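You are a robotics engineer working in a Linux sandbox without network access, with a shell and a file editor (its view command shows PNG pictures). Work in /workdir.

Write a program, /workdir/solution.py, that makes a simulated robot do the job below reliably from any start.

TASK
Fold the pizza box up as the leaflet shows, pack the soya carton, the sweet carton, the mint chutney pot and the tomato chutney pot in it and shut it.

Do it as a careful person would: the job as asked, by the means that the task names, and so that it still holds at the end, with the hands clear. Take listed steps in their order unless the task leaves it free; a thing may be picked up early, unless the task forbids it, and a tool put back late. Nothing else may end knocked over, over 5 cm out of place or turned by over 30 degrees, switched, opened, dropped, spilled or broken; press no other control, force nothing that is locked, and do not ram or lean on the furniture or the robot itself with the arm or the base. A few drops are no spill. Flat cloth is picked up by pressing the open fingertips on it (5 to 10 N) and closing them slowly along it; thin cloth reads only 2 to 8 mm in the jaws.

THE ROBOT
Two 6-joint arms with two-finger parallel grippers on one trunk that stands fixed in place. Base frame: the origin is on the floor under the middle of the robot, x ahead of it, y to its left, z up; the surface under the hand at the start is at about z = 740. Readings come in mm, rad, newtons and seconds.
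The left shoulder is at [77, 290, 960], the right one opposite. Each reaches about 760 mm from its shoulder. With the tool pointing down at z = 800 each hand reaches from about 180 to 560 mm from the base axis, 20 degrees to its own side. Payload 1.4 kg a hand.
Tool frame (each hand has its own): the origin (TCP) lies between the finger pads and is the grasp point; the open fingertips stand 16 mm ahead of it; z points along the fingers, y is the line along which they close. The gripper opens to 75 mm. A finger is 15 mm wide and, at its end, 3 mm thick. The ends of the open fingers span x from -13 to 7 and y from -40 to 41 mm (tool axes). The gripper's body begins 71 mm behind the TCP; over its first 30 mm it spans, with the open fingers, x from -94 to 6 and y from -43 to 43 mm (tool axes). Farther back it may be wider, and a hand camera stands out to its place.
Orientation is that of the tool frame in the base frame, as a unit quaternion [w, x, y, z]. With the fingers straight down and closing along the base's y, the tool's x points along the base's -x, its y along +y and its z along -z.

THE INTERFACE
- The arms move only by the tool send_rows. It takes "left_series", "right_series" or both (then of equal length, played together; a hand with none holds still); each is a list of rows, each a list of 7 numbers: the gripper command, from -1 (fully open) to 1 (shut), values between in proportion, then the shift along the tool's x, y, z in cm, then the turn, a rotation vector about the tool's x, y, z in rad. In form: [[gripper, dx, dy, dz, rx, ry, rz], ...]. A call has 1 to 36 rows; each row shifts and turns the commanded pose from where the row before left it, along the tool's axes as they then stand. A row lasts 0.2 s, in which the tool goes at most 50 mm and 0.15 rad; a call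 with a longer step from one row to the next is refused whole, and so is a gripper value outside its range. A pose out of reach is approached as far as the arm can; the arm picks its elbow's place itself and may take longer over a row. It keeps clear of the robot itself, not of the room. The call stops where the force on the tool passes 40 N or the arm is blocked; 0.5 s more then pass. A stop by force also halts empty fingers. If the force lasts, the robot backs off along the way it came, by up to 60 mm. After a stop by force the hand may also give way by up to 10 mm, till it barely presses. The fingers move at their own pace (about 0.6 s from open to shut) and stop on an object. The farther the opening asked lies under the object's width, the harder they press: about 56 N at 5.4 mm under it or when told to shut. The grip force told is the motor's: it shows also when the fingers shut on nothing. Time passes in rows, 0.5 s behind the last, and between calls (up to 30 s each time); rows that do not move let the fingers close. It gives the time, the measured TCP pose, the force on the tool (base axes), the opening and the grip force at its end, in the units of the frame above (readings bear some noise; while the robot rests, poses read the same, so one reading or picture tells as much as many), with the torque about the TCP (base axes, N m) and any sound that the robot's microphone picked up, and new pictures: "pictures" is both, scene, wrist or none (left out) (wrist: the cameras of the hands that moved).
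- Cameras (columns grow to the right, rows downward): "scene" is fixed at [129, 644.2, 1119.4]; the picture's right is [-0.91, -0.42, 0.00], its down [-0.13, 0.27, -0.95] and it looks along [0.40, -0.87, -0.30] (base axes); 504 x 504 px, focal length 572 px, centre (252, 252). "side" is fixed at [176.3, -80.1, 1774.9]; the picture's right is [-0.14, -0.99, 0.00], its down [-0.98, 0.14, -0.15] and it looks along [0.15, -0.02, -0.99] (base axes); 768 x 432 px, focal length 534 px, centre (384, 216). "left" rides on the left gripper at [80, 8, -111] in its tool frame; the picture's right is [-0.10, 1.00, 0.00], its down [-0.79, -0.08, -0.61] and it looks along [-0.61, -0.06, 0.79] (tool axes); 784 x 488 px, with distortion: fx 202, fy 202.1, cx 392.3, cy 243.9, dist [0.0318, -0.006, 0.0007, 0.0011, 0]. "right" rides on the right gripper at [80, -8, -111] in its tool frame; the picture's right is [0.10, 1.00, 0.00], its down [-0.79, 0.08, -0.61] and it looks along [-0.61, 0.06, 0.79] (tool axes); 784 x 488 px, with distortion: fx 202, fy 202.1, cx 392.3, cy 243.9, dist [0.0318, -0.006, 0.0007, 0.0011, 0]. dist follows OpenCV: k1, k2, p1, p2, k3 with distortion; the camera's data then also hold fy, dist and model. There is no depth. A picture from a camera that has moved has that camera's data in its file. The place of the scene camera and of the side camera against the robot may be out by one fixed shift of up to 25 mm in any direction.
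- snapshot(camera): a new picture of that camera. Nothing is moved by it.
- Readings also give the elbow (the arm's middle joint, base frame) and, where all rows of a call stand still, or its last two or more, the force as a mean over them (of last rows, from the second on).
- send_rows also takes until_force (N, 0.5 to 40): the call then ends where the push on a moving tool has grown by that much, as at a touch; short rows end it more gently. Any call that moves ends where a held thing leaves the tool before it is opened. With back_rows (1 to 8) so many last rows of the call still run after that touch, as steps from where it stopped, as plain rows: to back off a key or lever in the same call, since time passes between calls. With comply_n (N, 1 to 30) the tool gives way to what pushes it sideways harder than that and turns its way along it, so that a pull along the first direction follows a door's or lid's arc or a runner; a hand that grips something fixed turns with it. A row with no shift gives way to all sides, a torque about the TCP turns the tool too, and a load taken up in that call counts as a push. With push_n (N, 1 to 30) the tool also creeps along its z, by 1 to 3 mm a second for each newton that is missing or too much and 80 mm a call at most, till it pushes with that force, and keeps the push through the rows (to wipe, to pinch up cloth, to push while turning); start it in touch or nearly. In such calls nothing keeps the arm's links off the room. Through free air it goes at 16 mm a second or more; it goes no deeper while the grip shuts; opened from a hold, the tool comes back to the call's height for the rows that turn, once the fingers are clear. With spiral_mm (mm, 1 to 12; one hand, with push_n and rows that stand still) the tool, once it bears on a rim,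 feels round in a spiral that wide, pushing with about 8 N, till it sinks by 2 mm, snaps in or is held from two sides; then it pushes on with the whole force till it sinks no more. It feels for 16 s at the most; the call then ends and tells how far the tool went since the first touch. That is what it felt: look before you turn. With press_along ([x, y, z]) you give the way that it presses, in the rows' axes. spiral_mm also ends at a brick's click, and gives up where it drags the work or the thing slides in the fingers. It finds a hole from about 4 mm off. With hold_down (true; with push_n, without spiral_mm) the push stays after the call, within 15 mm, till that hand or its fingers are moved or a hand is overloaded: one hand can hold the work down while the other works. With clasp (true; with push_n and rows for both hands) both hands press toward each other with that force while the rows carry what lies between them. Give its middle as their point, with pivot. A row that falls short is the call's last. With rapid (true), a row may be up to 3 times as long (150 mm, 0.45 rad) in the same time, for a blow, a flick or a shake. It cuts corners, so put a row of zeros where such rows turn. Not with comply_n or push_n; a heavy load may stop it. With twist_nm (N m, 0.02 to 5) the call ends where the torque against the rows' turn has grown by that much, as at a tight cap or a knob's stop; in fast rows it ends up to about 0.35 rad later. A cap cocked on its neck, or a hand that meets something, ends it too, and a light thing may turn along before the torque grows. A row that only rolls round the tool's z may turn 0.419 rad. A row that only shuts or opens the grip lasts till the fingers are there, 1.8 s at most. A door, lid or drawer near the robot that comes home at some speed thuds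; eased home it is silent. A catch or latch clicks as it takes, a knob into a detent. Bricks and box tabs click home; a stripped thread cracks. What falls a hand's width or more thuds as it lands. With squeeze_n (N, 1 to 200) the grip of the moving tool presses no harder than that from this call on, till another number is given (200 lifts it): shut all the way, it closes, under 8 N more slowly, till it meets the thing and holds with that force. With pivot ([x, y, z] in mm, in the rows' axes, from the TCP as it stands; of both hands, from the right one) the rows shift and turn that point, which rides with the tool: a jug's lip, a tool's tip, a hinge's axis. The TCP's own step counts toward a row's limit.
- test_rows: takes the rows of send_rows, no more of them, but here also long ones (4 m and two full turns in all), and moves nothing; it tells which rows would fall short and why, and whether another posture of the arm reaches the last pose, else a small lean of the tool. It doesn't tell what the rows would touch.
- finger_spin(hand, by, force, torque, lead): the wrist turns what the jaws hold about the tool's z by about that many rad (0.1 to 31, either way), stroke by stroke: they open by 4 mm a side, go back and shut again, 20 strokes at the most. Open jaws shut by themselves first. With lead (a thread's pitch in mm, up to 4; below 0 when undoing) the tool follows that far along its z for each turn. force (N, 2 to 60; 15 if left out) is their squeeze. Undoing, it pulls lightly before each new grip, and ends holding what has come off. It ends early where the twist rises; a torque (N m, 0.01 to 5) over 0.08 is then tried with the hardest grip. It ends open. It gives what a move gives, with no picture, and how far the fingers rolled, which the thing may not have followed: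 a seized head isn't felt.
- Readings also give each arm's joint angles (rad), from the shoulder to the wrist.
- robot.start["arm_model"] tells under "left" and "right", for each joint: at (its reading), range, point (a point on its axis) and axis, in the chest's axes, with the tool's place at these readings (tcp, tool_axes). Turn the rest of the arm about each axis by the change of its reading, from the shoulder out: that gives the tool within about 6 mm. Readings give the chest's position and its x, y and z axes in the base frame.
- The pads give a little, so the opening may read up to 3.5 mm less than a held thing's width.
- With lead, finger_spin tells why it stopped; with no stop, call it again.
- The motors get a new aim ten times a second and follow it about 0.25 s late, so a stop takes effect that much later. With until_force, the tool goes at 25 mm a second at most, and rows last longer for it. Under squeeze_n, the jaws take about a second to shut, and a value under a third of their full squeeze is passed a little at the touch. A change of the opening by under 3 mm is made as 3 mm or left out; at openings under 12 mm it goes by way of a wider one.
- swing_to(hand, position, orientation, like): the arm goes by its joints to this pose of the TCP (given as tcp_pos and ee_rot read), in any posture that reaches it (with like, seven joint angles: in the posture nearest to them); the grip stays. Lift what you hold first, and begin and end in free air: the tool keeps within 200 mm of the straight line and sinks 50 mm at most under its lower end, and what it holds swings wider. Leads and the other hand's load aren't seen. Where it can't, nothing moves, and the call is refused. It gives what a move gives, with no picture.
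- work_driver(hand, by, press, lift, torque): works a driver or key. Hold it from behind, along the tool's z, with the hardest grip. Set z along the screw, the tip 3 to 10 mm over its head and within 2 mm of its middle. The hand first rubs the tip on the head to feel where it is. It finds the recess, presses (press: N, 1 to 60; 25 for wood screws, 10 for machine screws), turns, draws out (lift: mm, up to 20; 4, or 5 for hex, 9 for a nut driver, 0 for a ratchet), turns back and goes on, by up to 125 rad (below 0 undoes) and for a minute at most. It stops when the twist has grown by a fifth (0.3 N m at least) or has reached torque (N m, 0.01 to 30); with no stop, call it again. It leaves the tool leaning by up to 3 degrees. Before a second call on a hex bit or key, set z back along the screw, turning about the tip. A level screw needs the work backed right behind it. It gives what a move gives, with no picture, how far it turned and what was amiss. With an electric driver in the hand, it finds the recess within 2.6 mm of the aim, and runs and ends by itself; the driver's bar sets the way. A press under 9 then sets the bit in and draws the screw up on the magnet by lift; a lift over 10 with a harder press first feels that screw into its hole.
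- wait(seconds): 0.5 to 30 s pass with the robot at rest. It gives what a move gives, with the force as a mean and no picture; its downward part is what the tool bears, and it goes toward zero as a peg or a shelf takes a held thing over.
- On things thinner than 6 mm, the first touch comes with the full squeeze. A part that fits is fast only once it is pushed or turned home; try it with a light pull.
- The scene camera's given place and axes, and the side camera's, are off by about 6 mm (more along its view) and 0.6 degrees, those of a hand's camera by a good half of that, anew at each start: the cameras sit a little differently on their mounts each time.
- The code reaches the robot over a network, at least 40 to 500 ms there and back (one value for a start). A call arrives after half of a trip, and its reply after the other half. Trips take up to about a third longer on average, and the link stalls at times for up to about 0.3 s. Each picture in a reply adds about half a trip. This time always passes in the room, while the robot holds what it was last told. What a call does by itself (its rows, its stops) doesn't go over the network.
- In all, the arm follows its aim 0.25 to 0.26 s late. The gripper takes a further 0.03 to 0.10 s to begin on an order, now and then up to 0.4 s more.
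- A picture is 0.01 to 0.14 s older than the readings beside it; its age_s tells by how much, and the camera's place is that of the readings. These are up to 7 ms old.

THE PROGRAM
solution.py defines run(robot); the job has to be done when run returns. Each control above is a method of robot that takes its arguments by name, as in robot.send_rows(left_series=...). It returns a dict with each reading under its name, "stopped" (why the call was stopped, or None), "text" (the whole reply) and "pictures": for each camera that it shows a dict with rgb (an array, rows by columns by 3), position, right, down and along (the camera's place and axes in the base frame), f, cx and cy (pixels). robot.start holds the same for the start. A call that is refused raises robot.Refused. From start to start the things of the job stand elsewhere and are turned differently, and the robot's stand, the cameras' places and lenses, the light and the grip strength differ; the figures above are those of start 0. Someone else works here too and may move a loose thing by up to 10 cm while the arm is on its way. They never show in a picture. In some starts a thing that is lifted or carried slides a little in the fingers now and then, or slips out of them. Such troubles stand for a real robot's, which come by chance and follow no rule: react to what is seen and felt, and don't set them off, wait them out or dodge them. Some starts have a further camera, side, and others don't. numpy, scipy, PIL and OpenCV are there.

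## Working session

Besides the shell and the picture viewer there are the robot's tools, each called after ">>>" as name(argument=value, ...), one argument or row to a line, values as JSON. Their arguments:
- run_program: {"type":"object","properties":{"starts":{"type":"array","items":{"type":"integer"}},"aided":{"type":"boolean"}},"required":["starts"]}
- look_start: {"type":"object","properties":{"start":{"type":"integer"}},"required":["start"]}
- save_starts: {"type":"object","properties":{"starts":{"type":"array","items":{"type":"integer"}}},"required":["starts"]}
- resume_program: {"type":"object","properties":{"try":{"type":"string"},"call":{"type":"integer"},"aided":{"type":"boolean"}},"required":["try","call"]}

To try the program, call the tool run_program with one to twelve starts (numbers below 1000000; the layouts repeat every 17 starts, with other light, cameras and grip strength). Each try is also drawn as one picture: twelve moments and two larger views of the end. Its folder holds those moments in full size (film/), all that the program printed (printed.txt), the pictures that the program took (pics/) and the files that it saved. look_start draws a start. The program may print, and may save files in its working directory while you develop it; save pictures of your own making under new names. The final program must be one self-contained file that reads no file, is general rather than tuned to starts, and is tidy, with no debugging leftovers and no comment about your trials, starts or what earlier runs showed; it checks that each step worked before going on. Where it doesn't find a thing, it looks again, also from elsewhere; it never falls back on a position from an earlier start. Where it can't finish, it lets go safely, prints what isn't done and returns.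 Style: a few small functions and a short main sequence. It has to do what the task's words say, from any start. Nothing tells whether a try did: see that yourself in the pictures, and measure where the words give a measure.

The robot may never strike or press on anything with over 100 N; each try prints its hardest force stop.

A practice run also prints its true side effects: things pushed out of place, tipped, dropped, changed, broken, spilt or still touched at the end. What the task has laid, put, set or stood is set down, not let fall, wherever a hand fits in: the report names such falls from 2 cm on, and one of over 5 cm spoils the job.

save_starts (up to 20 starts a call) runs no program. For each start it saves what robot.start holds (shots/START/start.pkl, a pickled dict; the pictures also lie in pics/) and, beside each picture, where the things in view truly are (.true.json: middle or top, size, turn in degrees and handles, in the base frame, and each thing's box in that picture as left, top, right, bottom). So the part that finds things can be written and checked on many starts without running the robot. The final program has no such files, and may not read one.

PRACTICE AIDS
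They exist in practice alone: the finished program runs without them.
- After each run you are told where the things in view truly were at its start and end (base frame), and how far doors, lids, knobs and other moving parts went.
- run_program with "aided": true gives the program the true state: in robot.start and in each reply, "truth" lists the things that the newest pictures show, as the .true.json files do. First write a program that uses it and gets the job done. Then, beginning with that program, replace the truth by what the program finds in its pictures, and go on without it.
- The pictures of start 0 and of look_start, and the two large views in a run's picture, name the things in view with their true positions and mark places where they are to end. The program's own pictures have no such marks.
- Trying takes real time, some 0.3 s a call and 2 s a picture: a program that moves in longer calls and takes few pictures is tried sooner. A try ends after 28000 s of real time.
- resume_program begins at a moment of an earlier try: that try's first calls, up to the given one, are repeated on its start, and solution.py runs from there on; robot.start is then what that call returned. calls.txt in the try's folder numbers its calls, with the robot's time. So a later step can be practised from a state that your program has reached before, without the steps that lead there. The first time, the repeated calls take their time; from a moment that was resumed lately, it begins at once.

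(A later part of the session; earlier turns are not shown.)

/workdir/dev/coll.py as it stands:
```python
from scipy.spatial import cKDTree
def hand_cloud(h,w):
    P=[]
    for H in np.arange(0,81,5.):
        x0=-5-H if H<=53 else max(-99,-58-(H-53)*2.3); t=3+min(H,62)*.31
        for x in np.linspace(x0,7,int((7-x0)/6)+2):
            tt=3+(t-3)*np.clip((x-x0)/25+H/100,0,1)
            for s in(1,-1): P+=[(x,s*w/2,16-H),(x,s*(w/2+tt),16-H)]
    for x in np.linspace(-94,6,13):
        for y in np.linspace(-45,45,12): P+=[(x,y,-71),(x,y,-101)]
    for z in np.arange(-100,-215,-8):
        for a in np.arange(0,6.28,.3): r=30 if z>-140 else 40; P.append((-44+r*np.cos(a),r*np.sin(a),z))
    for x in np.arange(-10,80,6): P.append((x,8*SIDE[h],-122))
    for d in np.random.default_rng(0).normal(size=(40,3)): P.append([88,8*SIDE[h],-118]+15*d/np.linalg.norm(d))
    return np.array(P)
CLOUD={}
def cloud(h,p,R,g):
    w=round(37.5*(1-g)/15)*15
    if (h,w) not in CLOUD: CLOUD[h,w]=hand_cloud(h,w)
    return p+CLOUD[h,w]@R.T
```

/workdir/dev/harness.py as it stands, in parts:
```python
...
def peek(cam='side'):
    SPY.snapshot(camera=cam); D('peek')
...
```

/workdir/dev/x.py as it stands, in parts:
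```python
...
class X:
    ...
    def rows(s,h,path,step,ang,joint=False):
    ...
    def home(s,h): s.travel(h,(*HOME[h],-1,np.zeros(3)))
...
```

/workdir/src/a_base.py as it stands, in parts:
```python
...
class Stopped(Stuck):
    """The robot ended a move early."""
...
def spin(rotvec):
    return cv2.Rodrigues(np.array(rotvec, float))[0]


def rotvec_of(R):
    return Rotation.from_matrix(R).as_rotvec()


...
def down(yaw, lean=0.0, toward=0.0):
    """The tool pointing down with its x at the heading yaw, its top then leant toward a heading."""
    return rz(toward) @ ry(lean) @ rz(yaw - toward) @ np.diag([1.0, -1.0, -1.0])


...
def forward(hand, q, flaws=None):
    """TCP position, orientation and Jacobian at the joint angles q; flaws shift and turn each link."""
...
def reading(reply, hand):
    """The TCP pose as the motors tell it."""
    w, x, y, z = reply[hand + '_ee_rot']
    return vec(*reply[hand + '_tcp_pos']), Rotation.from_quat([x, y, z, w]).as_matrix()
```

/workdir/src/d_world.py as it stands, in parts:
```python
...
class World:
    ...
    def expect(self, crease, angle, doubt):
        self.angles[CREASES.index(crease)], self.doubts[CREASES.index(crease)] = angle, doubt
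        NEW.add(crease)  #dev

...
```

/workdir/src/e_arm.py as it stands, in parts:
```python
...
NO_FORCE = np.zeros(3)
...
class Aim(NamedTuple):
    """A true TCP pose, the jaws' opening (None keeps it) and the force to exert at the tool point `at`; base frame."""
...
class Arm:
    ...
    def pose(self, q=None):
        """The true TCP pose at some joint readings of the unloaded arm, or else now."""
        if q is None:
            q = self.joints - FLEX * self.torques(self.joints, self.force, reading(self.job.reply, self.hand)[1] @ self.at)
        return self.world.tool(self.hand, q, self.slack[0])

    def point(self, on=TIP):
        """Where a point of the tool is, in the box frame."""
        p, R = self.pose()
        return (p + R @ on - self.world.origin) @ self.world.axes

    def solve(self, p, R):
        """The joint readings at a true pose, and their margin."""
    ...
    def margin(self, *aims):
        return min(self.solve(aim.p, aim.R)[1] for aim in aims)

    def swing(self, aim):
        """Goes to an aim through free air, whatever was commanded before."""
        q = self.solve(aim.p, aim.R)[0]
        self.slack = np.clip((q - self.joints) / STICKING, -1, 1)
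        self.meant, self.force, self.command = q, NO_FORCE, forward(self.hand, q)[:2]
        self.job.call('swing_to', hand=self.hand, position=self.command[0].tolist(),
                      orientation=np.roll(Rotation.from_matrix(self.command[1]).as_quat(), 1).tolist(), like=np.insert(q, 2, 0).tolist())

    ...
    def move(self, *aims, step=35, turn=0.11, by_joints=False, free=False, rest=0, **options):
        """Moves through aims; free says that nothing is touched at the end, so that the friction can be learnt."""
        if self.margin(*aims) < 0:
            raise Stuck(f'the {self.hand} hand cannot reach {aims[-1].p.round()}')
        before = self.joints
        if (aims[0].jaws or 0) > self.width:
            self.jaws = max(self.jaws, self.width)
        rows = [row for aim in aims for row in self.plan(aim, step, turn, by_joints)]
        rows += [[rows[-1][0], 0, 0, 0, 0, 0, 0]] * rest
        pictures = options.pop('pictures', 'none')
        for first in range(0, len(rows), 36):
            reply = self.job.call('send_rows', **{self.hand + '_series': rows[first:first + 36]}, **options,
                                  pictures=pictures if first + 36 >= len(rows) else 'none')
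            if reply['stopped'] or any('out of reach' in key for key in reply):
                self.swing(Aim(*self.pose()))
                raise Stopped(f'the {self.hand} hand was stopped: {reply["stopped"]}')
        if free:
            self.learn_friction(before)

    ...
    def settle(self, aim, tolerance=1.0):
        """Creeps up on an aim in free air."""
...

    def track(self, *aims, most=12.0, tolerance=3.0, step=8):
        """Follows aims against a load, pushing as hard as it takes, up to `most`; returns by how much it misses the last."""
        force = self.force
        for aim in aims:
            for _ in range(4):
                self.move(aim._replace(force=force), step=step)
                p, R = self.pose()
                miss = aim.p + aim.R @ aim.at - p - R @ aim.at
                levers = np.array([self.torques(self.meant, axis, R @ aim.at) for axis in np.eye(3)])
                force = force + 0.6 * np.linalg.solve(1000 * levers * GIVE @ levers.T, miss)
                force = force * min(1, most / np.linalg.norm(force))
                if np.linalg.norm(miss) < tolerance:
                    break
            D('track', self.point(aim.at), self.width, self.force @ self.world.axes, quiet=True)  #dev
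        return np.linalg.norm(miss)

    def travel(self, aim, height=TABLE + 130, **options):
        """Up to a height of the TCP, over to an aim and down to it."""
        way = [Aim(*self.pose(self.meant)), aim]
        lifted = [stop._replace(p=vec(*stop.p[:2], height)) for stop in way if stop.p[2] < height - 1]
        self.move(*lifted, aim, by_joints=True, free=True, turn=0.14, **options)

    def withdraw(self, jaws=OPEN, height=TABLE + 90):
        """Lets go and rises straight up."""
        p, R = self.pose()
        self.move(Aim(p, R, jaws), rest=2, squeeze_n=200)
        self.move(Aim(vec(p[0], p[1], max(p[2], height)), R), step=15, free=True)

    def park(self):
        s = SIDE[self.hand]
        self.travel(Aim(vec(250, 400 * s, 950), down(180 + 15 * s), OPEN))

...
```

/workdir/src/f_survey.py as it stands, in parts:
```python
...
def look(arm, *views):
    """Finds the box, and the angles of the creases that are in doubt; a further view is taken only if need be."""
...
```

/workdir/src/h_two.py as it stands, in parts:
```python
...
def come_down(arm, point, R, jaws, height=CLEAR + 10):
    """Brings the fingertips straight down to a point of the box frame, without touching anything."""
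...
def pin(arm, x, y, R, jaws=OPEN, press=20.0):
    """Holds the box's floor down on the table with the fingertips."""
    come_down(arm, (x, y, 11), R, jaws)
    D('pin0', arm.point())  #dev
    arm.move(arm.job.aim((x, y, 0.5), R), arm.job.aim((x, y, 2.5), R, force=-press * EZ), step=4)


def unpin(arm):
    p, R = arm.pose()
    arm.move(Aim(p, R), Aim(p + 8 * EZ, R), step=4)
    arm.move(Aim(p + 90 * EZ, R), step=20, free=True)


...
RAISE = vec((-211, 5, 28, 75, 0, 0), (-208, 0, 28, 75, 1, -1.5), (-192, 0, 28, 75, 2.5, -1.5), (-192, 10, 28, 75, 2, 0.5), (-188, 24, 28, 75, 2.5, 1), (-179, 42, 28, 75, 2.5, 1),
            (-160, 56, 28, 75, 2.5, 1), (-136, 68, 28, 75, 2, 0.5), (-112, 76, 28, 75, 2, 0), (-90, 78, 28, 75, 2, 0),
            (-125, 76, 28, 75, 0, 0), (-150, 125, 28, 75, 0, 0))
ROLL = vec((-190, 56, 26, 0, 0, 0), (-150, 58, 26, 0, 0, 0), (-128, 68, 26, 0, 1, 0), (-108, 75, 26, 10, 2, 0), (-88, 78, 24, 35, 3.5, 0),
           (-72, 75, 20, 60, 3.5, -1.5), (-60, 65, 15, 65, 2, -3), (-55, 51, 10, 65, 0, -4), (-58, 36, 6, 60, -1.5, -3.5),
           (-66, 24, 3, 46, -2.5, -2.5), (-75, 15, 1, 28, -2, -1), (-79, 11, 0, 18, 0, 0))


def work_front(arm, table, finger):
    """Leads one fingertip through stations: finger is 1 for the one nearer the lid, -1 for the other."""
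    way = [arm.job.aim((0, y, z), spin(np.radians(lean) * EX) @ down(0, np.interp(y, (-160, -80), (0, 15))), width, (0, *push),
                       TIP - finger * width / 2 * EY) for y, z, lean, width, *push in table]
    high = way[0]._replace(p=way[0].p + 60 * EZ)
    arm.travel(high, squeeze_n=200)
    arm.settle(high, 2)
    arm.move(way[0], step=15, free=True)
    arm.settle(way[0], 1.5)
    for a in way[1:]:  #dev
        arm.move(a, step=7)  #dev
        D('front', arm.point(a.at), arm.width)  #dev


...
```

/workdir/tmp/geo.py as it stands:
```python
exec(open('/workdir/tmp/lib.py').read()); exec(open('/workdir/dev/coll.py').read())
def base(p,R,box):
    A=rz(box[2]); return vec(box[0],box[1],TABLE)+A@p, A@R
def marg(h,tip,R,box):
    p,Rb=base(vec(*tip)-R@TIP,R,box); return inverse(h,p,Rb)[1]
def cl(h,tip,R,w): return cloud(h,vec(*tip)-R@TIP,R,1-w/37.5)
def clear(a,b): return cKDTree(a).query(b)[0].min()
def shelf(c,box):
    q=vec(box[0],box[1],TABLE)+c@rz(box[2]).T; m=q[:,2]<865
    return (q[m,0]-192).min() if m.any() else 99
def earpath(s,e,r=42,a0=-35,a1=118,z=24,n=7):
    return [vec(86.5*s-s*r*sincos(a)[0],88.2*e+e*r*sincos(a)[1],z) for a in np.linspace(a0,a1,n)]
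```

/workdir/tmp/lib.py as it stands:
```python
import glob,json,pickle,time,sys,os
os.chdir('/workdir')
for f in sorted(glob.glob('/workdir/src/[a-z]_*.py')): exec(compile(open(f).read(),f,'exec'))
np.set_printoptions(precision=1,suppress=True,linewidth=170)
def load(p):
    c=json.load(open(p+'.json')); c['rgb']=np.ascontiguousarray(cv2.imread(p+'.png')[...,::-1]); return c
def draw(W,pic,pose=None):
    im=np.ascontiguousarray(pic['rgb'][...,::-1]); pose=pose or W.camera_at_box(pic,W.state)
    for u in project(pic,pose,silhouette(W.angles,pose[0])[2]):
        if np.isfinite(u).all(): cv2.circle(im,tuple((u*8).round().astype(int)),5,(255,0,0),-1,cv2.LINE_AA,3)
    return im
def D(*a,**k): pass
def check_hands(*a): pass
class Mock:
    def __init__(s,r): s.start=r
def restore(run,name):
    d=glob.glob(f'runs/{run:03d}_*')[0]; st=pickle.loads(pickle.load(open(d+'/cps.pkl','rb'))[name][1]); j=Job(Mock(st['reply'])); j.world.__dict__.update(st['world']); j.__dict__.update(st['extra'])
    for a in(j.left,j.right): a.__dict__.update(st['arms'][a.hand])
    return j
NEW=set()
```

```bash
cd /workdir; cat > tmp/t2.py <<'E'
exec(open('/workdir/tmp/geo.py').read())
for box in ((362,-178,188),(380,-190,182),(380,-190,195),(380,-120,188),(380,-90,188),(380,-90,200)):
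  print(box)
  for yaw,lx,X in ((180,20,-40),(180,10,-40),(0,-20,50),(0,-20,70)):
    print('  ',yaw,lx,X,[round(float(marg('left',(X,y,z),spin(np.radians(l)*EX)@down(yaw,lx,0),box)),2) for y,z,l,w,*_ in ROLL[::2]], round(float(marg('left',(X,-88,10),down(yaw,23*np.sign(lx),0),box)),2), 'right',round(float(marg('right',(X,-88,10),down(yaw,23*np.sign(lx),0),box)),2))
E
python3 tmp/t2.py
```

```text
(362, -178, 188)
   180 20 -40 [-0.03, 0.05, 0.09, 0.11, 0.11, 0.1] 0.1 right -0.52
   180 10 -40 [-0.11, -0.02, 0.03, 0.06, 0.07, 0.06] 0.1 right -0.52
   0 -20 50 [0.9, 0.83, 0.7, 0.4, 0.02, -0.06] -0.06 right 0.45
   0 -20 70 [0.96, 0.89, 0.76, 0.48, 0.24, 0.19] 0.17 right 0.51
(380, -190, 182)
   180 20 -40 [-0.2, -0.1, -0.06, -0.04, -0.04, -0.05] -0.06 right -0.48
   180 10 -40 [-0.27, -0.17, -0.11, -0.08, -0.07, -0.08] -0.06 right -0.48
   0 -20 50 [0.67, 0.59, 0.45, -0.41, -1.63, -1.67] -1.73 right 0.4
   0 -20 70 [0.74, 0.67, 0.54, 0.18, -0.97, -1.01] -1.05 right 0.47
(380, -190, 195)
   180 20 -40 [0.14, 0.2, 0.22, 0.23, 0.24, 0.23] 0.24 right -0.71
   180 10 -40 [0.07, 0.13, 0.17, 0.18, 0.19, 0.19] 0.24 right -0.71
   0 -20 50 [0.98, 0.93, 0.78, 0.43, -0.35, -0.42] -0.3 right 0.42
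   0 -20 70 [0.99, 0.99, 0.84, 0.51, 0.12, 0.05] 0.12 right 0.49
(380, -120, 188)
   180 20 -40 [-0.19, -0.07, -0.02, 0.0, 0.01, -0.01] -0.01 right -0.44
   180 10 -40 [-0.28, -0.15, -0.09, -0.05, -0.04, -0.05] -0.01 right -0.44
   0 -20 50 [0.81, 0.77, 0.68, 0.47, 0.3, 0.27] 0.23 right 0.28
   0 -20 70 [0.87, 0.84, 0.75, 0.54, 0.38, 0.35] 0.32 right 0.36
(380, -90, 188)
   180 20 -40 [-0.26, -0.13, -0.07, -0.04, -0.04, -0.05] -0.06 right -0.38
   180 10 -40 [-0.36, -0.22, -0.14, -0.1, -0.08, -0.09] -0.06 right -0.38
   0 -20 50 [0.78, 0.77, 0.69, 0.52, 0.38, 0.36] 0.32 right 0.2
   0 -20 70 [0.84, 0.83, 0.75, 0.58, 0.45, 0.43] 0.39 right 0.29
(380, -90, 200)
   180 20 -40 [0.09, 0.17, 0.2, 0.22, 0.22, 0.22] 0.23 right -0.59
   180 10 -40 [-0.01, 0.08, 0.13, 0.16, 0.17, 0.16] 0.23 right -0.59
   0 -20 50 [0.86, 0.98, 0.94, 0.72, 0.56, 0.52] 0.5 right 0.22
   0 -20 70 [0.79, 0.99, 0.99, 0.77, 0.61, 0.57] 0.56 right 0.31
```

```bash
cd /workdir; cat > dev/x3.py <<'E'
QUIET=False
def experiment(j):
    a=j.left
    a.move(j.aim((0,-88,22),down(0,15),0),rest=3,squeeze_n=6); D('pinch',a.point(),a.width,a.grip)
    a.move(j.aim((0,-88,22),down(0,15),14),rest=2); D('pinch',a.point(),a.width,a.grip)
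    for x,z,l in ((35,25,0),(72,30,-12),(72,30,-26)):
        aim=j.aim((x,-88,z),down(0,l),force=(2,0,0)); D(a.margin(aim))
        a.move(aim,step=8); D('slide',a.point(),a.width,a.grip)
    a.move(j.aim((72,-88,22),down(0,-26),0),rest=3,squeeze_n=6); D('pinch',a.point(),a.width,a.grip)
    cp('lean')
    for f in (3,8,13,18,24):
        a.move(j.aim((72,-88,14),down(0,-26),force=(0,0,-f),at=vec(-94,0,-71)),step=3); D('press',f,a.point(),a.point(vec(-94,0,-71)),a.width,a.grip,vec(*j.reply['left_force']))
    peek('scene'); peek('right')
    a.move(j.aim((72,-88,24),down(0,-26))); a.move(j.aim((72,-88,24),down(0,-26),40),rest=3); D('open')
    a.withdraw(40,TABLE+140); unpin(j.right); cp('roll')
E
./mk x3 56 rolled
```

```text
056_start13 335
```

>>> resume_program(
  try="056_start13",
  call=335,
  aided=true,
)

```text
start 13: the program ran to its end; ended at 679 s after 16 calls; force stops 0; side effects: snack box is still touched; snack box inner is still touched; picture: runs/057_start13/film.png
truly, at the start (base frame, mm): pizza box middle [392.0, -180.0, 741.0], turned -172.0 degrees; soya carton middle [381.0, 186.0, 764.0], turned -101.0 degrees; pizza box inside top [393.0, -182.0, 743.0], turned -172.0 degrees; sweet carton middle [459.0, 171.0, 760.0], turned -101.0 degrees; mint chutney pot middle [231.0, 216.0, 763.0], turned -101.0 degrees; tomato chutney pot middle [305.0, 201.0, 763.0], turned -101.0 degrees; snack board middle [344.0, 194.0, 744.0], turned -101.0 degrees; pizza box right front ear middle [266.0, -79.0, 741.0], turned to -0.0 degrees (shut 90.0, open 0.0); pizza box right side middle [282.0, -195.0, 741.0], turned to 0.0 degrees (shut 90.0, open 0.0); pizza box inner wall middle [369.0, -9.0, 741.0], turned to 0.0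 degrees (shut 90.0, open 0.0); pizza box front wall middle [376.0, -64.0, 741.0], turned to -0.0 degrees (shut 90.0, open 0.0); pizza box wall top middle [373.0, -36.0, 741.0], turned to -0.0 degrees (shut 90.0, open 0.0); pizza box right back ear middle [298.0, -310.0, 741.0], turned to 0.0 degrees (shut 90.0, open 0.0); pizza box left front ear middle [487.0, -48.0, 741.0], turned to -0.0 degrees (shut 90.0, open 0.0); pizza box back wall middle [408.0, -296.0, 741.0], turned to -0.0 degrees (shut 90.0, open 0.0); pizza box left side middle [503.0, -165.0, 741.0], turned to 0.0 degrees (shut 90.0, open 0.0)
truly, at the end (base frame, mm): pizza box middle [370.0, -177.0, 741.0], turned -170.0 degrees; soya carton middle [381.0, 186.0, 764.0], turned -101.0 degrees; pizza box inside top [370.0, -179.0, 743.0], turned -170.0 degrees; sweet carton middle [459.0, 171.0, 760.0], turned -101.0 degrees; mint chutney pot middle [231.0, 216.0, 763.0], turned -101.0 degrees; tomato chutney pot middle [305.0, 201.0, 763.0], turned -101.0 degrees; pizza box right front ear middle [297.0, -100.0, 768.0], turned to 89.2 degrees (shut 90.0, open 0.0); pizza box inner wall middle [357.0, -108.0, 779.0], turned to 72.1 degrees (shut 90.0, open 0.0); pizza box wall top middle [354.0, -87.0, 793.0], turned to 62.9 degrees (shut 90.0, open 0.0); pizza box front wall middle [353.0, -86.0, 767.0], turned to 86.3 degrees (shut 90.0, open 0.0); pizza box back wall middle [390.0, -292.0, 742.0], turned to 0.0 degrees (shut 90.0, open 0.0); pizza box right back ear middle [326.0, -276.0, 768.0], turned to 87.3 degrees (shut 90.0, open 0.0); pizza box left back ear middle [444.0, -254.0, 768.0], turned to 90.2 degrees (shut 90.0, open 0.0); pizza box right side middle [283.0, -193.0, 767.0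], turned to 87.5 degrees (shut 90.0, open 0.0); pizza box left side middle [456.0, -162.0, 767.0], turned to 87.2 degrees (shut 90.0, open 0.0); pizza box left front ear middle [412.0, -80.0, 768.0], turned to 89.2 degrees (shut 90.0, open 0.0)
truly, parts that move: pizza box right front ear turns from 90 (shut) to 0 (open) degrees: -0 at the start, -8.9 to 162.4 on the way, 89.2 at the end; pizza box right side turns from 90 (shut) to 0 (open) degrees: 0 at the start, 0 to 88.6 on the way, 87.5 at the end; pizza box inner wall turns from 90 (shut) to 0 (open) degrees: 0 at the start, 0 to 91.9 on the way, 72.1 at the end; pizza box front wall turns from 90 (shut) to 0 (open) degrees: -0 at the start, -0.1 to 91.5 on the way, 86.3 at the end; pizza box wall top turns from 90 (shut) to 0 (open) degrees: -0 at the start, -0 to 81.5 on the way, 62.9 at the end; pizza box right back ear turns from 90 (shut) to 0 (open) degrees: 0 at the start, -9 to 168.4 on the way, 87.3 at the end; pizza box left front ear turns from 90 (shut) to 0 (open) degrees: -0 at the start, -3.7 to 172 on the way, 89.2 at the end; pizza box back wall turns from 90 (shut) to 0 (open) degrees: -0 at the start, -0.2 to -0 on the way, 0 at the end
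```

```bash
cd /workdir; ./pr
```

```text
runs/057_start13
336 pinch [ -2.3 -81.4  22.6] 17.0 6.9 
337 pinch [ -3.  -81.6  22.6] 16.7 6.1 
337 0.5 
338 slide [  5.4 -80.5  22.5] 16.7 4.6  inner=86
338 0.4 
339 slide [ 36.9 -81.3  29.2] 14.3 5.1  inner=90 top=78 box(370,-177,0,190,0)
339 0.0 
340 slide [ 39.7 -80.7  30.9] 14.3 5.2 
341 pinch [ 40.  -80.6  30.3] 14.3 4.6 
342 press 3 [ 41.6 -80.1  28.4] [-77.8 -85.6  74.5] 14.6 6.8 [3.1 4.2 8.2] 
343 press 8 [ 45.3 -78.9  24.4] [-75.9 -86.5  65.2] 15.4 7.4 [ 2.3  3.7 11.5]  inner=91
344 press 13 [ 46.4 -78.2  23.2] [-75.1 -85.7  63. ] 15.9 4.4 [ 2.8  4.2 15.5] 
345 press 18 [ 46.  -77.8  23.4] [-75.4 -85.6  63.5] 15.9 3.7 [ 2.2  4.9 22.2] 
346 press 24 [ 47.2 -79.9  19. ] [-74.4 -87.6  58.3] 15.9 4.4 [ 0.9  5.  26.8] 
347 peek 
348 peek 
350 open  inner=79 front=87 top=67
EXC Stuck('the left hand cannot reach [ 295. -108.  880.]') ['experiment:1028', 'withdraw:663', 'move:604']
351 end t=679  inner=72 top=63
```

```bash
cd /workdir; cat > tmp/t2.py <<'E'
exec(open('/workdir/tmp/geo.py').read())
for box in ((362,-178,188),(385,-190,182)):
  for lx,ll in ((62,5),(62,0)):
    L=cl('left',(lx,-88,18),down(0,ll),9); out=[]
    for x in (-50,-60,-70):
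      for yaw in (45,60,75,90,105,120):
        for lean in (0,10,20,30):
          for tw in (90,110,130,150,180):
            R=down(yaw,lean,tw); c=cl('right',(x,-87,54),R,0); m=marg('right',(x,-87,54),R,box)
            if m>0.15: out.append((round(clear(L,c)),x,yaw,lean,tw,round(float(m),2)))
    print(lx,ll,round(marg('left',(lx,-88,18),down(0,ll),box),2),round(shelf(L,box)),[sorted([o for o in out if o[3]==l])[-2:] for l in (0,10,20,30)])
E
python3 tmp/t2.py
```

```text
62 5 0.63 77 [[(13, -70, 45, 0, 150, 0.53), (13, -70, 45, 0, 180, 0.53)], [(27, -70, 45, 10, 150, 0.33), (28, -70, 45, 10, 180, 0.22)], [(32, -70, 90, 20, 150, 0.19), (34, -70, 45, 20, 130, 0.3)], [(35, -70, 75, 30, 130, 0.2), (38, -70, 60, 30, 130, 0.16)]]
62 0 0.56 84 [[(7, -70, 60, 0, 150, 0.54), (7, -70, 60, 0, 180, 0.54)], [(20, -70, 45, 10, 150, 0.33), (21, -70, 45, 10, 180, 0.22)], [(26, -70, 75, 20, 150, 0.15), (27, -70, 45, 20, 130, 0.3)], [(26, -70, 75, 30, 130, 0.2), (31, -70, 60, 30, 130, 0.16)]]
62 5 0.54 113 [[(13, -70, 45, 0, 150, 0.45), (13, -70, 45, 0, 180, 0.45)], [(23, -70, 45, 10, 130, 0.35), (27, -70, 45, 10, 150, 0.23)], [(28, -70, 60, 20, 130, 0.24), (34, -70, 45, 20, 130, 0.21)], [(31, -70, 105, 30, 130, 0.22), (34, -70, 90, 30, 130, 0.17)]]
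62 0 0.44 120 [[(7, -70, 60, 0, 150, 0.47), (7, -70, 60, 0, 180, 0.47)], [(17, -70, 45, 10, 130, 0.35), (20, -70, 45, 10, 150, 0.23)], [(22, -70, 60, 20, 130, 0.24), (27, -70, 45, 20, 130, 0.21)], [(23, -70, 105, 30, 130, 0.22), (24, -70, 90, 30, 130, 0.17)]]
```

```bash
cd /workdir; python3 - <<'E'
s=open('src/h_two.py').read()
a=s.index("def work_front")
s=s[:a]+'''def work_front(arm, x, table, finger):
    """Leads one fingertip through stations: finger is 1 for the one nearer the lid, -1 for the other."""
    way = [arm.job.aim((x, y, z), spin(np.radians(lean) * EX) @ down(0, np.interp(y, (-160, -80), (0, 5))), width, (0, *push),
                       TIP - finger * width / 2 * EY) for y, z, lean, width, *push in table]
    high = way[0]._replace(p=way[0].p + 60 * EZ)
    arm.travel(high, squeeze_n=200)
    arm.settle(high, 2)
    arm.move(way[0], step=15, free=True)
    arm.settle(way[0], 1.5)
    for a in way[1:]:  #dev
        arm.move(a, step=7)  #dev
        D('front', arm.point(a.at), arm.width)  #dev


def press_tabs(holder, presser):
    """Presses on the rolled wall that the other hand pinches, till the tabs are in their slots."""
    job, R = holder.job, down(65, 20, 130)
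    y = holder.point()[1]
    come_down(presser, (-64, y, 64), R, 0, 85)
    for f in (0, 4, 8, 12, 16, 20, 25):  #dev
        presser.move(job.aim((-64, y, 54), R, force=-f * EZ), step=3)  #dev
        D('press', f, presser.point(), holder.point(), holder.width, holder.grip)  #dev
    unpin(presser)


def roll_front(holder, pusher):
    """Raises the front wall, rolls its top and the inner wall over the ears and pinches the tabs home."""
    job = holder.job
    pin(holder, 28, 50, down(90, 25, 90), press=25)
    if not getattr(job, 'skip', 0):  #dev
        work_front(pusher, 20, RAISE, -1)
    cp('raised')  #dev
    work_front(pusher, 60, ROLL, 1)
    cp('rolled')  #dev
    pusher.move(job.aim((60, -88.2, 18), down(0, 5), 0), rest=5, squeeze_n=30)
    D('pinch', pusher.point(), pusher.width)  #dev
    pusher.move(job.aim((60, -88.2, 18), down(0, 5), 0), rest=3, squeeze_n=8)
    D('pinch', pusher.point(), pusher.width, pusher.grip)  #dev
    unpin(holder)
    cp('pinched')  #dev
    press_tabs(pusher, holder)
    holder.park()
    pusher.withdraw(30, TABLE + 140)
'''
open('src/h_two.py','w').write(s)
E
cat > dev/x3.py <<'E'
QUIET=False
def experiment(j):
    j.skip=1; unpin(j.right)
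    roll_front(j.right,j.left); j.left.park()
    for n in ('front','top','inner','front ear+','front ear-','side+','side-'): j.world.expect(n,90,2)
    look(j.right); cp('roll')
E
./mk x3 56 raised
```

```text
056_start13 322
```

>>> resume_program(
  try="056_start13",
  call=322,
  aided=true,
)

```text
start 13: the program ran to its end; ended at 665 s after 21 calls; force stops 0; side effects: snack box is still touched; snack box front is still touched; snack box inner is still touched; snack box right side is still touched; picture: runs/058_start13/film.png
truly, at the start (base frame, mm): pizza box middle [392.0, -180.0, 741.0], turned -172.0 degrees; soya carton middle [381.0, 186.0, 764.0], turned -101.0 degrees; pizza box inside top [393.0, -182.0, 743.0], turned -172.0 degrees; sweet carton middle [459.0, 171.0, 760.0], turned -101.0 degrees; mint chutney pot middle [231.0, 216.0, 763.0], turned -101.0 degrees; tomato chutney pot middle [305.0, 201.0, 763.0], turned -101.0 degrees; snack board middle [344.0, 194.0, 744.0], turned -101.0 degrees; pizza box right front ear middle [266.0, -79.0, 741.0], turned to -0.0 degrees (shut 90.0, open 0.0); pizza box right side middle [282.0, -195.0, 741.0], turned to 0.0 degrees (shut 90.0, open 0.0); pizza box inner wall middle [369.0, -9.0, 741.0], turned to 0.0 degrees (shut 90.0, open 0.0); pizza box front wall middle [376.0, -64.0, 741.0], turned to -0.0 degrees (shut 90.0, open 0.0); pizza box wall top middle [373.0, -36.0, 741.0], turned to -0.0 degrees (shut 90.0, open 0.0); pizza box right back ear middle [298.0, -310.0, 741.0], turned to 0.0 degrees (shut 90.0, open 0.0); pizza box left front ear middle [487.0, -48.0, 741.0], turned to -0.0 degrees (shut 90.0, open 0.0); pizza box back wall middle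 [408.0, -296.0, 741.0], turned to -0.0 degrees (shut 90.0, open 0.0); pizza box left side middle [503.0, -165.0, 741.0], turned to 0.0 degrees (shut 90.0, open 0.0)
truly, at the end (base frame, mm): pizza box middle [373.0, -177.0, 741.0], turned -171.0 degrees; soya carton middle [381.0, 186.0, 764.0], turned -101.0 degrees; pizza box inside top [373.0, -179.0, 743.0], turned -171.0 degrees; sweet carton middle [459.0, 171.0, 760.0], turned -101.0 degrees; mint chutney pot middle [231.0, 216.0, 763.0], turned -101.0 degrees; tomato chutney pot middle [305.0, 201.0, 763.0], turned -101.0 degrees; pizza box right front ear middle [302.0, -98.0, 767.0], turned to 89.5 degrees (shut 90.0, open 0.0); pizza box right back ear middle [328.0, -275.0, 767.0], turned to 87.3 degrees (shut 90.0, open 0.0); pizza box wall top middle [360.0, -89.0, 792.0], turned to 78.9 degrees (shut 90.0, open 0.0); pizza box inner wall middle [361.0, -101.0, 770.0], turned to 81.9 degrees (shut 90.0, open 0.0); pizza box front wall middle [359.0, -86.0, 767.0], turned to 88.5 degrees (shut 90.0, open 0.0); pizza box back wall middle [390.0, -293.0, 742.0], turned to 0.0 degrees (shut 90.0, open 0.0); pizza box right side middle [287.0, -190.0, 767.0], turned to 88.2 degrees (shut 90.0, open 0.0); pizza box left back ear middle [445.0, -255.0, 767.0], turned to 90.2 degrees (shut 90.0, open 0.0); pizza box left front ear middle [417.0, -81.0, 767.0], turned to 89.5 degrees (shut 90.0, open 0.0); pizza box left side middle [459.0, -164.0, 767.0], turned to 88.3 degrees (shut 90.0, open 0.0)
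truly, parts that move: pizza box right front ear turns from 90 (shut) to 0 (open) degrees: -0 at the start, -8.9 to 162.4 on the way, 89.5 at the end; pizza box right side turns from 90 (shut) to 0 (open) degrees: 0 at the start, 0 to 88.2 on the way, 88.2 at the end; pizza box inner wall turns from 90 (shut) to 0 (open) degrees: 0 at the start, 0 to 81.9 on the way, 81.9 at the end; pizza box front wall turns from 90 (shut) to 0 (open) degrees: -0 at the start, -0.1 to 91.8 on the way, 88.5 at the end; pizza box wall top turns from 90 (shut) to 0 (open) degrees: -0 at the start, -0 to 79.3 on the way, 78.9 at the end; pizza box right back ear turns from 90 (shut) to 0 (open) degrees: 0 at the start, -9 to 168.4 on the way, 87.3 at the end; pizza box left front ear turns from 90 (shut) to 0 (open) degrees: -0 at the start, -3.7 to 172 on the way, 89.5 at the end; pizza box back wall turns from 90 (shut) to 0 (open) degrees: -0 at the start, -0.2 to -0 on the way, 0 at the end
```

```bash
cd /workdir; ./pr
```

```text
runs/058_start13
328 pin0 [28.8 50.3 11.3] 
332 front [  62.3 -153.    55.7] 0.0  front=46
333 front [  61.8 -126.4   68.2] 0.0  front=62 top=3
334 front [  61.7 -105.3   75.4] 9.7  fe+=88 side+=85 front=77
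335 front [ 61.6 -83.2  80.5] 34.6  fe+=91 inner=10 front=91 top=8
336 front [ 61.9 -68.3  79.8] 59.7  fe+=106 inner=18 front=92 top=22 fe-=104
337 front [ 61.1 -56.1  69.3] 64.5  fe+=107 top=47 fe-=104
338 front [ 60.9 -52.2  60.9] 64.8  inner=21 top=61
339 front [ 56.8 -53.7  55.5] 61.8  fe+=102 inner=31 fe-=103 side-=84
340 front [ 56.1 -53.7  51.9] 45.9  fe+=101 side+=86 inner=35 top=63 side-=86
341 front [ 52.1 -62.6  34.3] 28.4  fe+=90 side+=88 inner=58 front=88 top=79 fe-=91 side-=88
  ## stopped 342 row 1 (left hand): the held thing left the tool; the commanded pose is now the 
EXC Stopped('the left hand was stopped: stopped in row 1 (left hand): the held thing left the tool; the commanded pose is now the measured one') ['experiment:1034', 'roll_front:942', 'work_front:920', 'move:616']
343 end t=665  fe+=90 inner=82 fe-=90
```

```bash
cd /workdir; grep -h "## stopped" runs/*/printed.txt | cut -c1-400 | sed 's/[0-9]\+/N/g' | sort | uniq -c | sort -rn | head; python3 - <<'E'
import pickle,glob
S=set()
for f in glob.glob('/workdir/runs/*/log.pkl'):
    for l in pickle.load(open(f,'rb')):
        s=l.get('r',{}).get('stopped') if isinstance(l,dict) else None
        if s: S.add(__import__('re').sub(r'\d+','N',s))
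print(*S,sep='\n')
E
```

```text
      3   ## stopped stopped in row N (right hand): the force on the tool passed its limit at N N (the readings are from after the stop); the commanded pose is now the measured one
      2   ## stopped stopped in row N (right hand): the arm was blocked (hand on something outside); the commanded pose is now the measured one
      1   ## stopped N row N (left hand): the held thing left the tool; the commanded pose is now the 
stopped in row N (right hand): the force on the tool passed its limit at N N (the readings are from after the stop); the commanded pose is now the measured one
stopped in row N (right hand): the arm was blocked (hand on something outside); the commanded pose is now the measured one
stopped in row N (left hand): the held thing left the tool; the commanded pose is now the measured one
```

```bash
cd /workdir; python3 - <<'E'
s=open('src/e_arm.py').read()
s=s.replace('''            if reply['stopped'] or any('out of reach' in key for key in reply):
                self.swing(Aim(*self.pose()))
                raise Stopped(f'the {self.hand} hand was stopped: {reply["stopped"]}')
''','''            if reply['stopped']:
                self.meant, self.force, self.command = self.joints, NO_FORCE, reading(reply, self.hand)
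                raise Stopped(f'the {self.hand} hand {reply["stopped"]}')
            if any('out of reach' in key for key in reply):
                self.swing(Aim(*self.pose()))
                raise Stopped(f'the {self.hand} hand fell short')
''')
a=s.index("    def track("); b=s.index("    def travel(")
s=s[:a]+'''    def follow(self, *aims, **options):
        """Moves through aims one by one; card that slips through the jaws ends a call, which is then taken up again."""
        for aim in aims:
            for last in (False, False, True):
                try:
                    self.move(aim, **options)
                    break
                except Stopped as stop:
                    if last or 'left the tool' not in str(stop):
                        raise
            D('follow', self.point(aim.at), self.width, quiet=True)  #dev

'''+s[b:]
open('src/e_arm.py','w').write(s)
s=open('src/h_two.py').read()
s=s.replace('''    for a in way[1:]:  #dev
        arm.move(a, step=7)  #dev
        D('front', arm.point(a.at), arm.width)  #dev
''','''    arm.follow(*way[1:], step=7)
''')
s=s.replace('''(-58, 36, 6, 60, -1.5, -3.5),
           (-66, 24, 3, 46, -2.5, -2.5), (-75, 15, 1, 28, -2, -1), (-79, 11, 0, 18, 0, 0))''','''(-58, 36, 6, 62, -1.5, -5),
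           (-66, 24, 3, 56, -2.5, -5), (-75, 18, 1, 45, -3, -3), (-79, 16, 0, 24, -1, -1))''')
s=s.replace("pusher.move(job.aim((60, -88.2, 18), down(0, 5), 0), rest=5, squeeze_n=30)","pusher.follow(job.aim((60, -88.2, 18), down(0, 5), 0), rest=5, squeeze_n=30)")
s=s.replace("pusher.move(job.aim((60, -88.2, 18), down(0, 5), 0), rest=3, squeeze_n=8)","pusher.follow(job.aim((60, -88.2, 18), down(0, 5), 0), rest=3, squeeze_n=8)")
open('src/h_two.py','w').write(s)
E
./mk x3 56 raised
```

```text
056_start13 322
```

>>> resume_program(
  try="056_start13",
  call=322,
  aided=true,
)

```text
start 13: the program ran to its end; ended at 674 s after 26 calls; force stops 0; side effects: snack box front is still touched; snack box inner is still touched; picture: runs/059_start13/film.png
truly, at the start (base frame, mm): pizza box middle [392.0, -180.0, 741.0], turned -172.0 degrees; soya carton middle [381.0, 186.0, 764.0], turned -101.0 degrees; pizza box inside top [393.0, -182.0, 743.0], turned -172.0 degrees; sweet carton middle [459.0, 171.0, 760.0], turned -101.0 degrees; mint chutney pot middle [231.0, 216.0, 763.0], turned -101.0 degrees; tomato chutney pot middle [305.0, 201.0, 763.0], turned -101.0 degrees; snack board middle [344.0, 194.0, 744.0], turned -101.0 degrees; pizza box right front ear middle [266.0, -79.0, 741.0], turned to -0.0 degrees (shut 90.0, open 0.0); pizza box right side middle [282.0, -195.0, 741.0], turned to 0.0 degrees (shut 90.0, open 0.0); pizza box inner wall middle [369.0, -9.0, 741.0], turned to 0.0 degrees (shut 90.0, open 0.0); pizza box front wall middle [376.0, -64.0, 741.0], turned to -0.0 degrees (shut 90.0, open 0.0); pizza box wall top middle [373.0, -36.0, 741.0], turned to -0.0 degrees (shut 90.0, open 0.0); pizza box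 right back ear middle [298.0, -310.0, 741.0], turned to 0.0 degrees (shut 90.0, open 0.0); pizza box left front ear middle [487.0, -48.0, 741.0], turned to -0.0 degrees (shut 90.0, open 0.0); pizza box back wall middle [408.0, -296.0, 741.0], turned to -0.0 degrees (shut 90.0, open 0.0); pizza box left side middle [503.0, -165.0, 741.0], turned to 0.0 degrees (shut 90.0, open 0.0)
truly, at the end (base frame, mm): pizza box middle [370.0, -178.0, 742.0], turned -171.0 degrees; soya carton middle [381.0, 186.0, 764.0], turned -101.0 degrees; pizza box inside top [371.0, -179.0, 743.0], turned -171.0 degrees; sweet carton middle [459.0, 171.0, 760.0], turned -101.0 degrees; mint chutney pot middle [231.0, 216.0, 763.0], turned -101.0 degrees; tomato chutney pot middle [305.0, 201.0, 763.0], turned -101.0 degrees; pizza box right front ear middle [299.0, -100.0, 768.0], turned to 89.8 degrees (shut 90.0, open 0.0); pizza box right back ear middle [326.0, -275.0, 768.0], turned to 87.3 degrees (shut 90.0, open 0.0); pizza box inner wall middle [357.0, -94.0, 770.0], turned to 115.7 degrees (shut 90.0, open 0.0); pizza box front wall middle [356.0, -87.0, 767.0], turned to 90.3 degrees (shut 90.0, open 0.0); pizza box wall top middle [356.0, -91.0, 793.0], turned to 64.1 degrees (shut 90.0, open 0.0); pizza box back wall middle [389.0, -293.0, 742.0], turned to -0.2 degrees (shut 90.0, open 0.0); pizza box right side middle [284.0, -191.0, 767.0], turned to 88.1 degrees (shut 90.0, open 0.0); pizza box left back ear middle [443.0, -255.0, 768.0], turned to 90.2 degrees (shut 90.0, open 0.0); pizza box left front ear middle [414.0, -81.0, 767.0], turned to 89.8 degrees (shut 90.0, open 0.0); pizza box left side middle [456.0, -164.0, 767.0], turned to 88.1 degrees (shut 90.0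, open 0.0)
truly, parts that move: pizza box right front ear turns from 90 (shut) to 0 (open) degrees: -0 at the start, -0 to 105.7 on the way, 89.8 at the end; pizza box right side turns from 90 (shut) to 0 (open) degrees: 0 at the start, 0 to 88.1 on the way, 88.1 at the end; pizza box inner wall turns from 90 (shut) to 0 (open) degrees: 0 at the start, 0 to 115.7 on the way, 115.7 at the end; pizza box front wall turns from 90 (shut) to 0 (open) degrees: -0 at the start, -0 to 91.6 on the way, 90.3 at the end; pizza box wall top turns from 90 (shut) to 0 (open) degrees: -0 at the start, -0 to 64.2 on the way, 64.1 at the end; pizza box right back ear turns from 90 (shut) to 0 (open) degrees: 0 at the start, 0 to 87.3 on the way, 87.3 at the end; pizza box left front ear turns from 90 (shut) to 0 (open) degrees: -0 at the start, -0 to 103.1 on the way, 89.8 at the end; pizza box back wall turns from 90 (shut) to 0 (open) degrees: -0 at the start, -0.2 to -0 on the way, -0.2 at the end
```

```bash
cd /workdir; ./pr
```

```text
runs/059_start13
326 pin0 [29.  48.9 10.6] 
333 follow [  59.9 -151.8   58.8] 0.0  front=47
334 follow [  59.4 -124.6   71.1] 0.0  front=63 top=3
335 follow [  59.9 -104.1   77.8] 9.7  fe+=88 side+=85 front=78
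336 follow [ 59.7 -81.3  84.4] 34.6  fe+=91 inner=11 front=91 top=8
337 follow [ 59.1 -65.4  83.3] 59.7  fe+=105 inner=18 front=92 top=22 fe-=102
338 follow [ 58.7 -53.3  72.4] 64.8  fe+=106 top=44 fe-=103
339 follow [ 58.2 -48.7  61.9] 64.8  fe+=102 inner=22 top=59 fe-=100
340 follow [ 54.2 -49.2  51.6] 62.1  fe+=99 inner=40 side-=85
341 follow [ 44.8 -58.1  29.2] 56.4  fe+=89 side+=86 inner=77 front=88 top=64 fe-=89 side-=87
342 follow [ 43.4 -62.9  26.3] 45.6  inner=84 top=63
343 follow [ 42.7 -67.1  24.8] 24.6  inner=92 top=61
344 follow [ 47.4 -84.7  23.8] 8.6  side+=88 inner=116 front=90 top=64 side-=88
344 pinch [ 47.4 -84.7  23.8] 8.6 
345 follow [ 47.4 -84.5  24. ] 8.6 
345 pinch [ 47.4 -84.5  24. ] 8.6 31.3 
  ## 347 right hand out of reach, approached as far as the arm can : row 2 (row 2: the arm would meet the other arm; short by 12.0 mm and 0.0 rad)
EXC Stopped('the right hand fell short') ['experiment:1031', 'roll_front:945', 'unpin:872', 'move:619']
348 end t=674  box(370,-178,1,189,0)
```

```bash
cd /workdir; cat > dev/x3.py <<'E'
import re
def probe(j,arm,aims):
    p0,R0=arm.command; rows=[]
    for a in aims:
        p,R,_=forward(arm.hand,arm.solve(a.p,a.R)[0]); rows.append([1.0,*((p-p0)@R0/10).tolist(),*rotvec_of(R0.T@R).tolist()]); p0,R0=p,R
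    t=j.robot.r.test_rows(**{arm.hand+'_series':rows})['text']
    return re.findall(r'row (\d+): ([^;]*); short by ([\d.]+) mm',t)
def experiment(j):
    a=j.right; L=cloud('left',*j.left.pose(),.8)
    a.swing(Aim(*a.pose()))
    a.move(j.aim((28,50,20),down(90,25,90)),j.aim((28,110,110),down(90,25,90),0)); D(j.left.point())
    for x in (-64,-76):
      for yaw,lean,tw in ((65,20,130),(90,30,130),(90,30,100),(45,35,110),(0,35,100),(90,45,110),(20,45,100),(110,35,130)):
        R=down(yaw,lean,tw); aim=j.aim((x,-86,54),R)
        print(x,yaw,lean,tw,round(a.margin(aim),2),round(cKDTree(L).query(cloud('right',aim.p,aim.R,1))[0].min()),probe(j,a,[j.aim((x-20,0,90),R),aim]))
E
./mk x3 59 end
```

```text
059_start13 348
```

>>> resume_program(
  try="059_start13",
  call=346,
  aided=true,
)

```text
start 13: the program ran to its end; ended at 679 s after 18 calls; force stops 0; side effects: snack box front is still touched; snack box inner is still touched; picture: runs/060_start13/film.png
truly, at the start (base frame, mm): pizza box middle [392.0, -180.0, 741.0], turned -172.0 degrees; soya carton middle [381.0, 186.0, 764.0], turned -101.0 degrees; pizza box inside top [393.0, -182.0, 743.0], turned -172.0 degrees; sweet carton middle [459.0, 171.0, 760.0], turned -101.0 degrees; mint chutney pot middle [231.0, 216.0, 763.0], turned -101.0 degrees; tomato chutney pot middle [305.0, 201.0, 763.0], turned -101.0 degrees; snack board middle [344.0, 194.0, 744.0], turned -101.0 degrees; pizza box right front ear middle [266.0, -79.0, 741.0], turned to -0.0 degrees (shut 90.0, open 0.0); pizza box right side middle [282.0, -195.0, 741.0], turned to 0.0 degrees (shut 90.0, open 0.0); pizza box inner wall middle [369.0, -9.0, 741.0], turned to 0.0 degrees (shut 90.0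, open 0.0); pizza box front wall middle [376.0, -64.0, 741.0], turned to -0.0 degrees (shut 90.0, open 0.0); pizza box wall top middle [373.0, -36.0, 741.0], turned to -0.0 degrees (shut 90.0, open 0.0); pizza box right back ear middle [298.0, -310.0, 741.0], turned to 0.0 degrees (shut 90.0, open 0.0); pizza box left front ear middle [487.0, -48.0, 741.0], turned to -0.0 degrees (shut 90.0, open 0.0); pizza box back wall middle [408.0, -296.0, 741.0], turned to -0.0 degrees (shut 90.0, open 0.0); pizza box left side middle [503.0, -165.0, 741.0], turned to 0.0 degrees (shut 90.0, open 0.0)
truly, at the end (base frame, mm): pizza box middle [370.0, -178.0, 742.0], turned -171.0 degrees; soya carton middle [381.0, 186.0, 764.0], turned -101.0 degrees; pizza box inside top [370.0, -180.0, 743.0], turned -171.0 degrees; sweet carton middle [459.0, 171.0, 760.0], turned -101.0 degrees; mint chutney pot middle [231.0, 216.0, 763.0], turned -101.0 degrees; tomato chutney pot middle [305.0, 201.0, 763.0], turned -101.0 degrees; pizza box right front ear middle [299.0, -100.0, 767.0], turned to 89.8 degrees (shut 90.0, open 0.0); pizza box inner wall middle [356.0, -94.0, 770.0], turned to 115.8 degrees (shut 90.0, open 0.0); pizza box front wall middle [356.0, -87.0, 767.0], turned to 90.3 degrees (shut 90.0, open 0.0); pizza box wall top middle [356.0, -91.0, 793.0], turned to 64.0 degrees (shut 90.0, open 0.0); pizza box right side middle [284.0, -192.0, 767.0], turned to 88.1 degrees (shut 90.0, open 0.0); pizza box right back ear middle [325.0, -276.0, 768.0], turned to 87.3 degrees (shut 90.0, open 0.0); pizza box left front ear middle [413.0, -81.0, 767.0], turned to 89.8 degrees (shut 90.0, open 0.0); pizza box back wall middle [388.0, -293.0, 742.0], turned to -0.2 degrees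 (shut 90.0, open 0.0); pizza box left back ear middle [442.0, -255.0, 768.0], turned to 90.2 degrees (shut 90.0, open 0.0); pizza box left side middle [456.0, -164.0, 767.0], turned to 88.1 degrees (shut 90.0, open 0.0)
truly, parts that move: pizza box right front ear turns from 90 (shut) to 0 (open) degrees: -0 at the start, -0 to 105.7 on the way, 89.8 at the end; pizza box right side turns from 90 (shut) to 0 (open) degrees: 0 at the start, 0 to 88.1 on the way, 88.1 at the end; pizza box inner wall turns from 90 (shut) to 0 (open) degrees: 0 at the start, 0 to 115.8 on the way, 115.8 at the end; pizza box front wall turns from 90 (shut) to 0 (open) degrees: -0 at the start, -0 to 91.6 on the way, 90.3 at the end; pizza box wall top turns from 90 (shut) to 0 (open) degrees: -0 at the start, -0 to 64.2 on the way, 64 at the end; pizza box right back ear turns from 90 (shut) to 0 (open) degrees: 0 at the start, 0 to 87.3 on the way, 87.3 at the end; pizza box left front ear turns from 90 (shut) to 0 (open) degrees: -0 at the start, -0 to 103.1 on the way, 89.8 at the end; pizza box back wall turns from 90 (shut) to 0 (open) degrees: -0 at the start, -0.2 to -0 on the way, -0.2 at the end
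```

```bash
cd /workdir; ./pr
```

```text
runs/060_start13
350 [ 50.3 -84.1  24. ] 
-64 65 20 130 0.36 13 [('1', 'the arm would meet the other arm', '90.0')]
-64 90 30 130 0.27 22 [('1', 'the arm would meet the other arm', '76.0')]
-64 90 30 100 0.75 2 [('1', 'the arm would meet the other arm', '72.0')]
-64 45 35 110 0.48 19 []
-64 0 35 100 0.66 25 [('2', 'the arm would meet the other arm', '14.0')]
-64 90 45 110 0.48 17 []
-64 20 45 100 0.64 22 []
-64 110 35 130 0.23 18 [('1', 'the arm would meet the other arm', '59.0')]
-76 65 20 130 0.31 25 [('1', 'the arm would meet the other arm', '89.0')]
-76 90 30 130 0.21 34 [('1', 'joint 4 at its end (1 is at the shoulder)', '4.0')]
-76 90 30 100 0.72 10 []
-76 45 35 110 0.43 30 []
-76 0 35 100 0.61 29 [('2', 'the arm would meet the other arm', '9.0')]
-76 90 45 110 0.44 26 []
-76 20 45 100 0.59 33 []
-76 110 35 130 0.18 29 [('1', 'joint 4 at its end (1 is at the shoulder)', '11.0')]
350 end t=675 
```

```bash
cd /workdir; cat > dev/x3.py <<'E'
QUIET=False
def experiment(j):
    a,h=j.right,j.left
    p,R=h.pose()
    h.follow(Aim(p,R,12),rest=2); D('open',h.width,h.grip)
    h.follow(Aim(p,R,0),rest=5,squeeze_n=12); D('shut',h.width,h.grip)
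    R=down(45,35,110); y=h.point()[1]; on=vec(3,0,16)
    a.move(j.aim((-80,0,100),R,0),j.aim((-68,y,66),R,0,on=on),free=True); a.settle(j.aim((-68,y,66),R,0,on=on),1.5)
    for f in (0,3,6,9,12,16,20,25):
        a.move(j.aim((-68,y,54),R,force=-f*EZ,on=on),step=3)
        D('press',f,a.point(on),h.point(),h.width,h.grip,vec(*j.reply['right_force']))
    cp('pressed'); peek('right')
    a.move(j.aim((-68,y,54),R,on=on),j.aim((-68,y+10,70),R,on=on),j.aim((-80,60,110),R),step=10); D('off')
    h.withdraw(40,TABLE+140); D('open'); a.park(); h.park()
    for n in ('front','top','inner','front ear+','front ear-','side+','side-'): j.world.expect(n,90,2)
    look(j.right); cp('roll')
E
./mk x3 60 end
```

```text
060_start13 350
```

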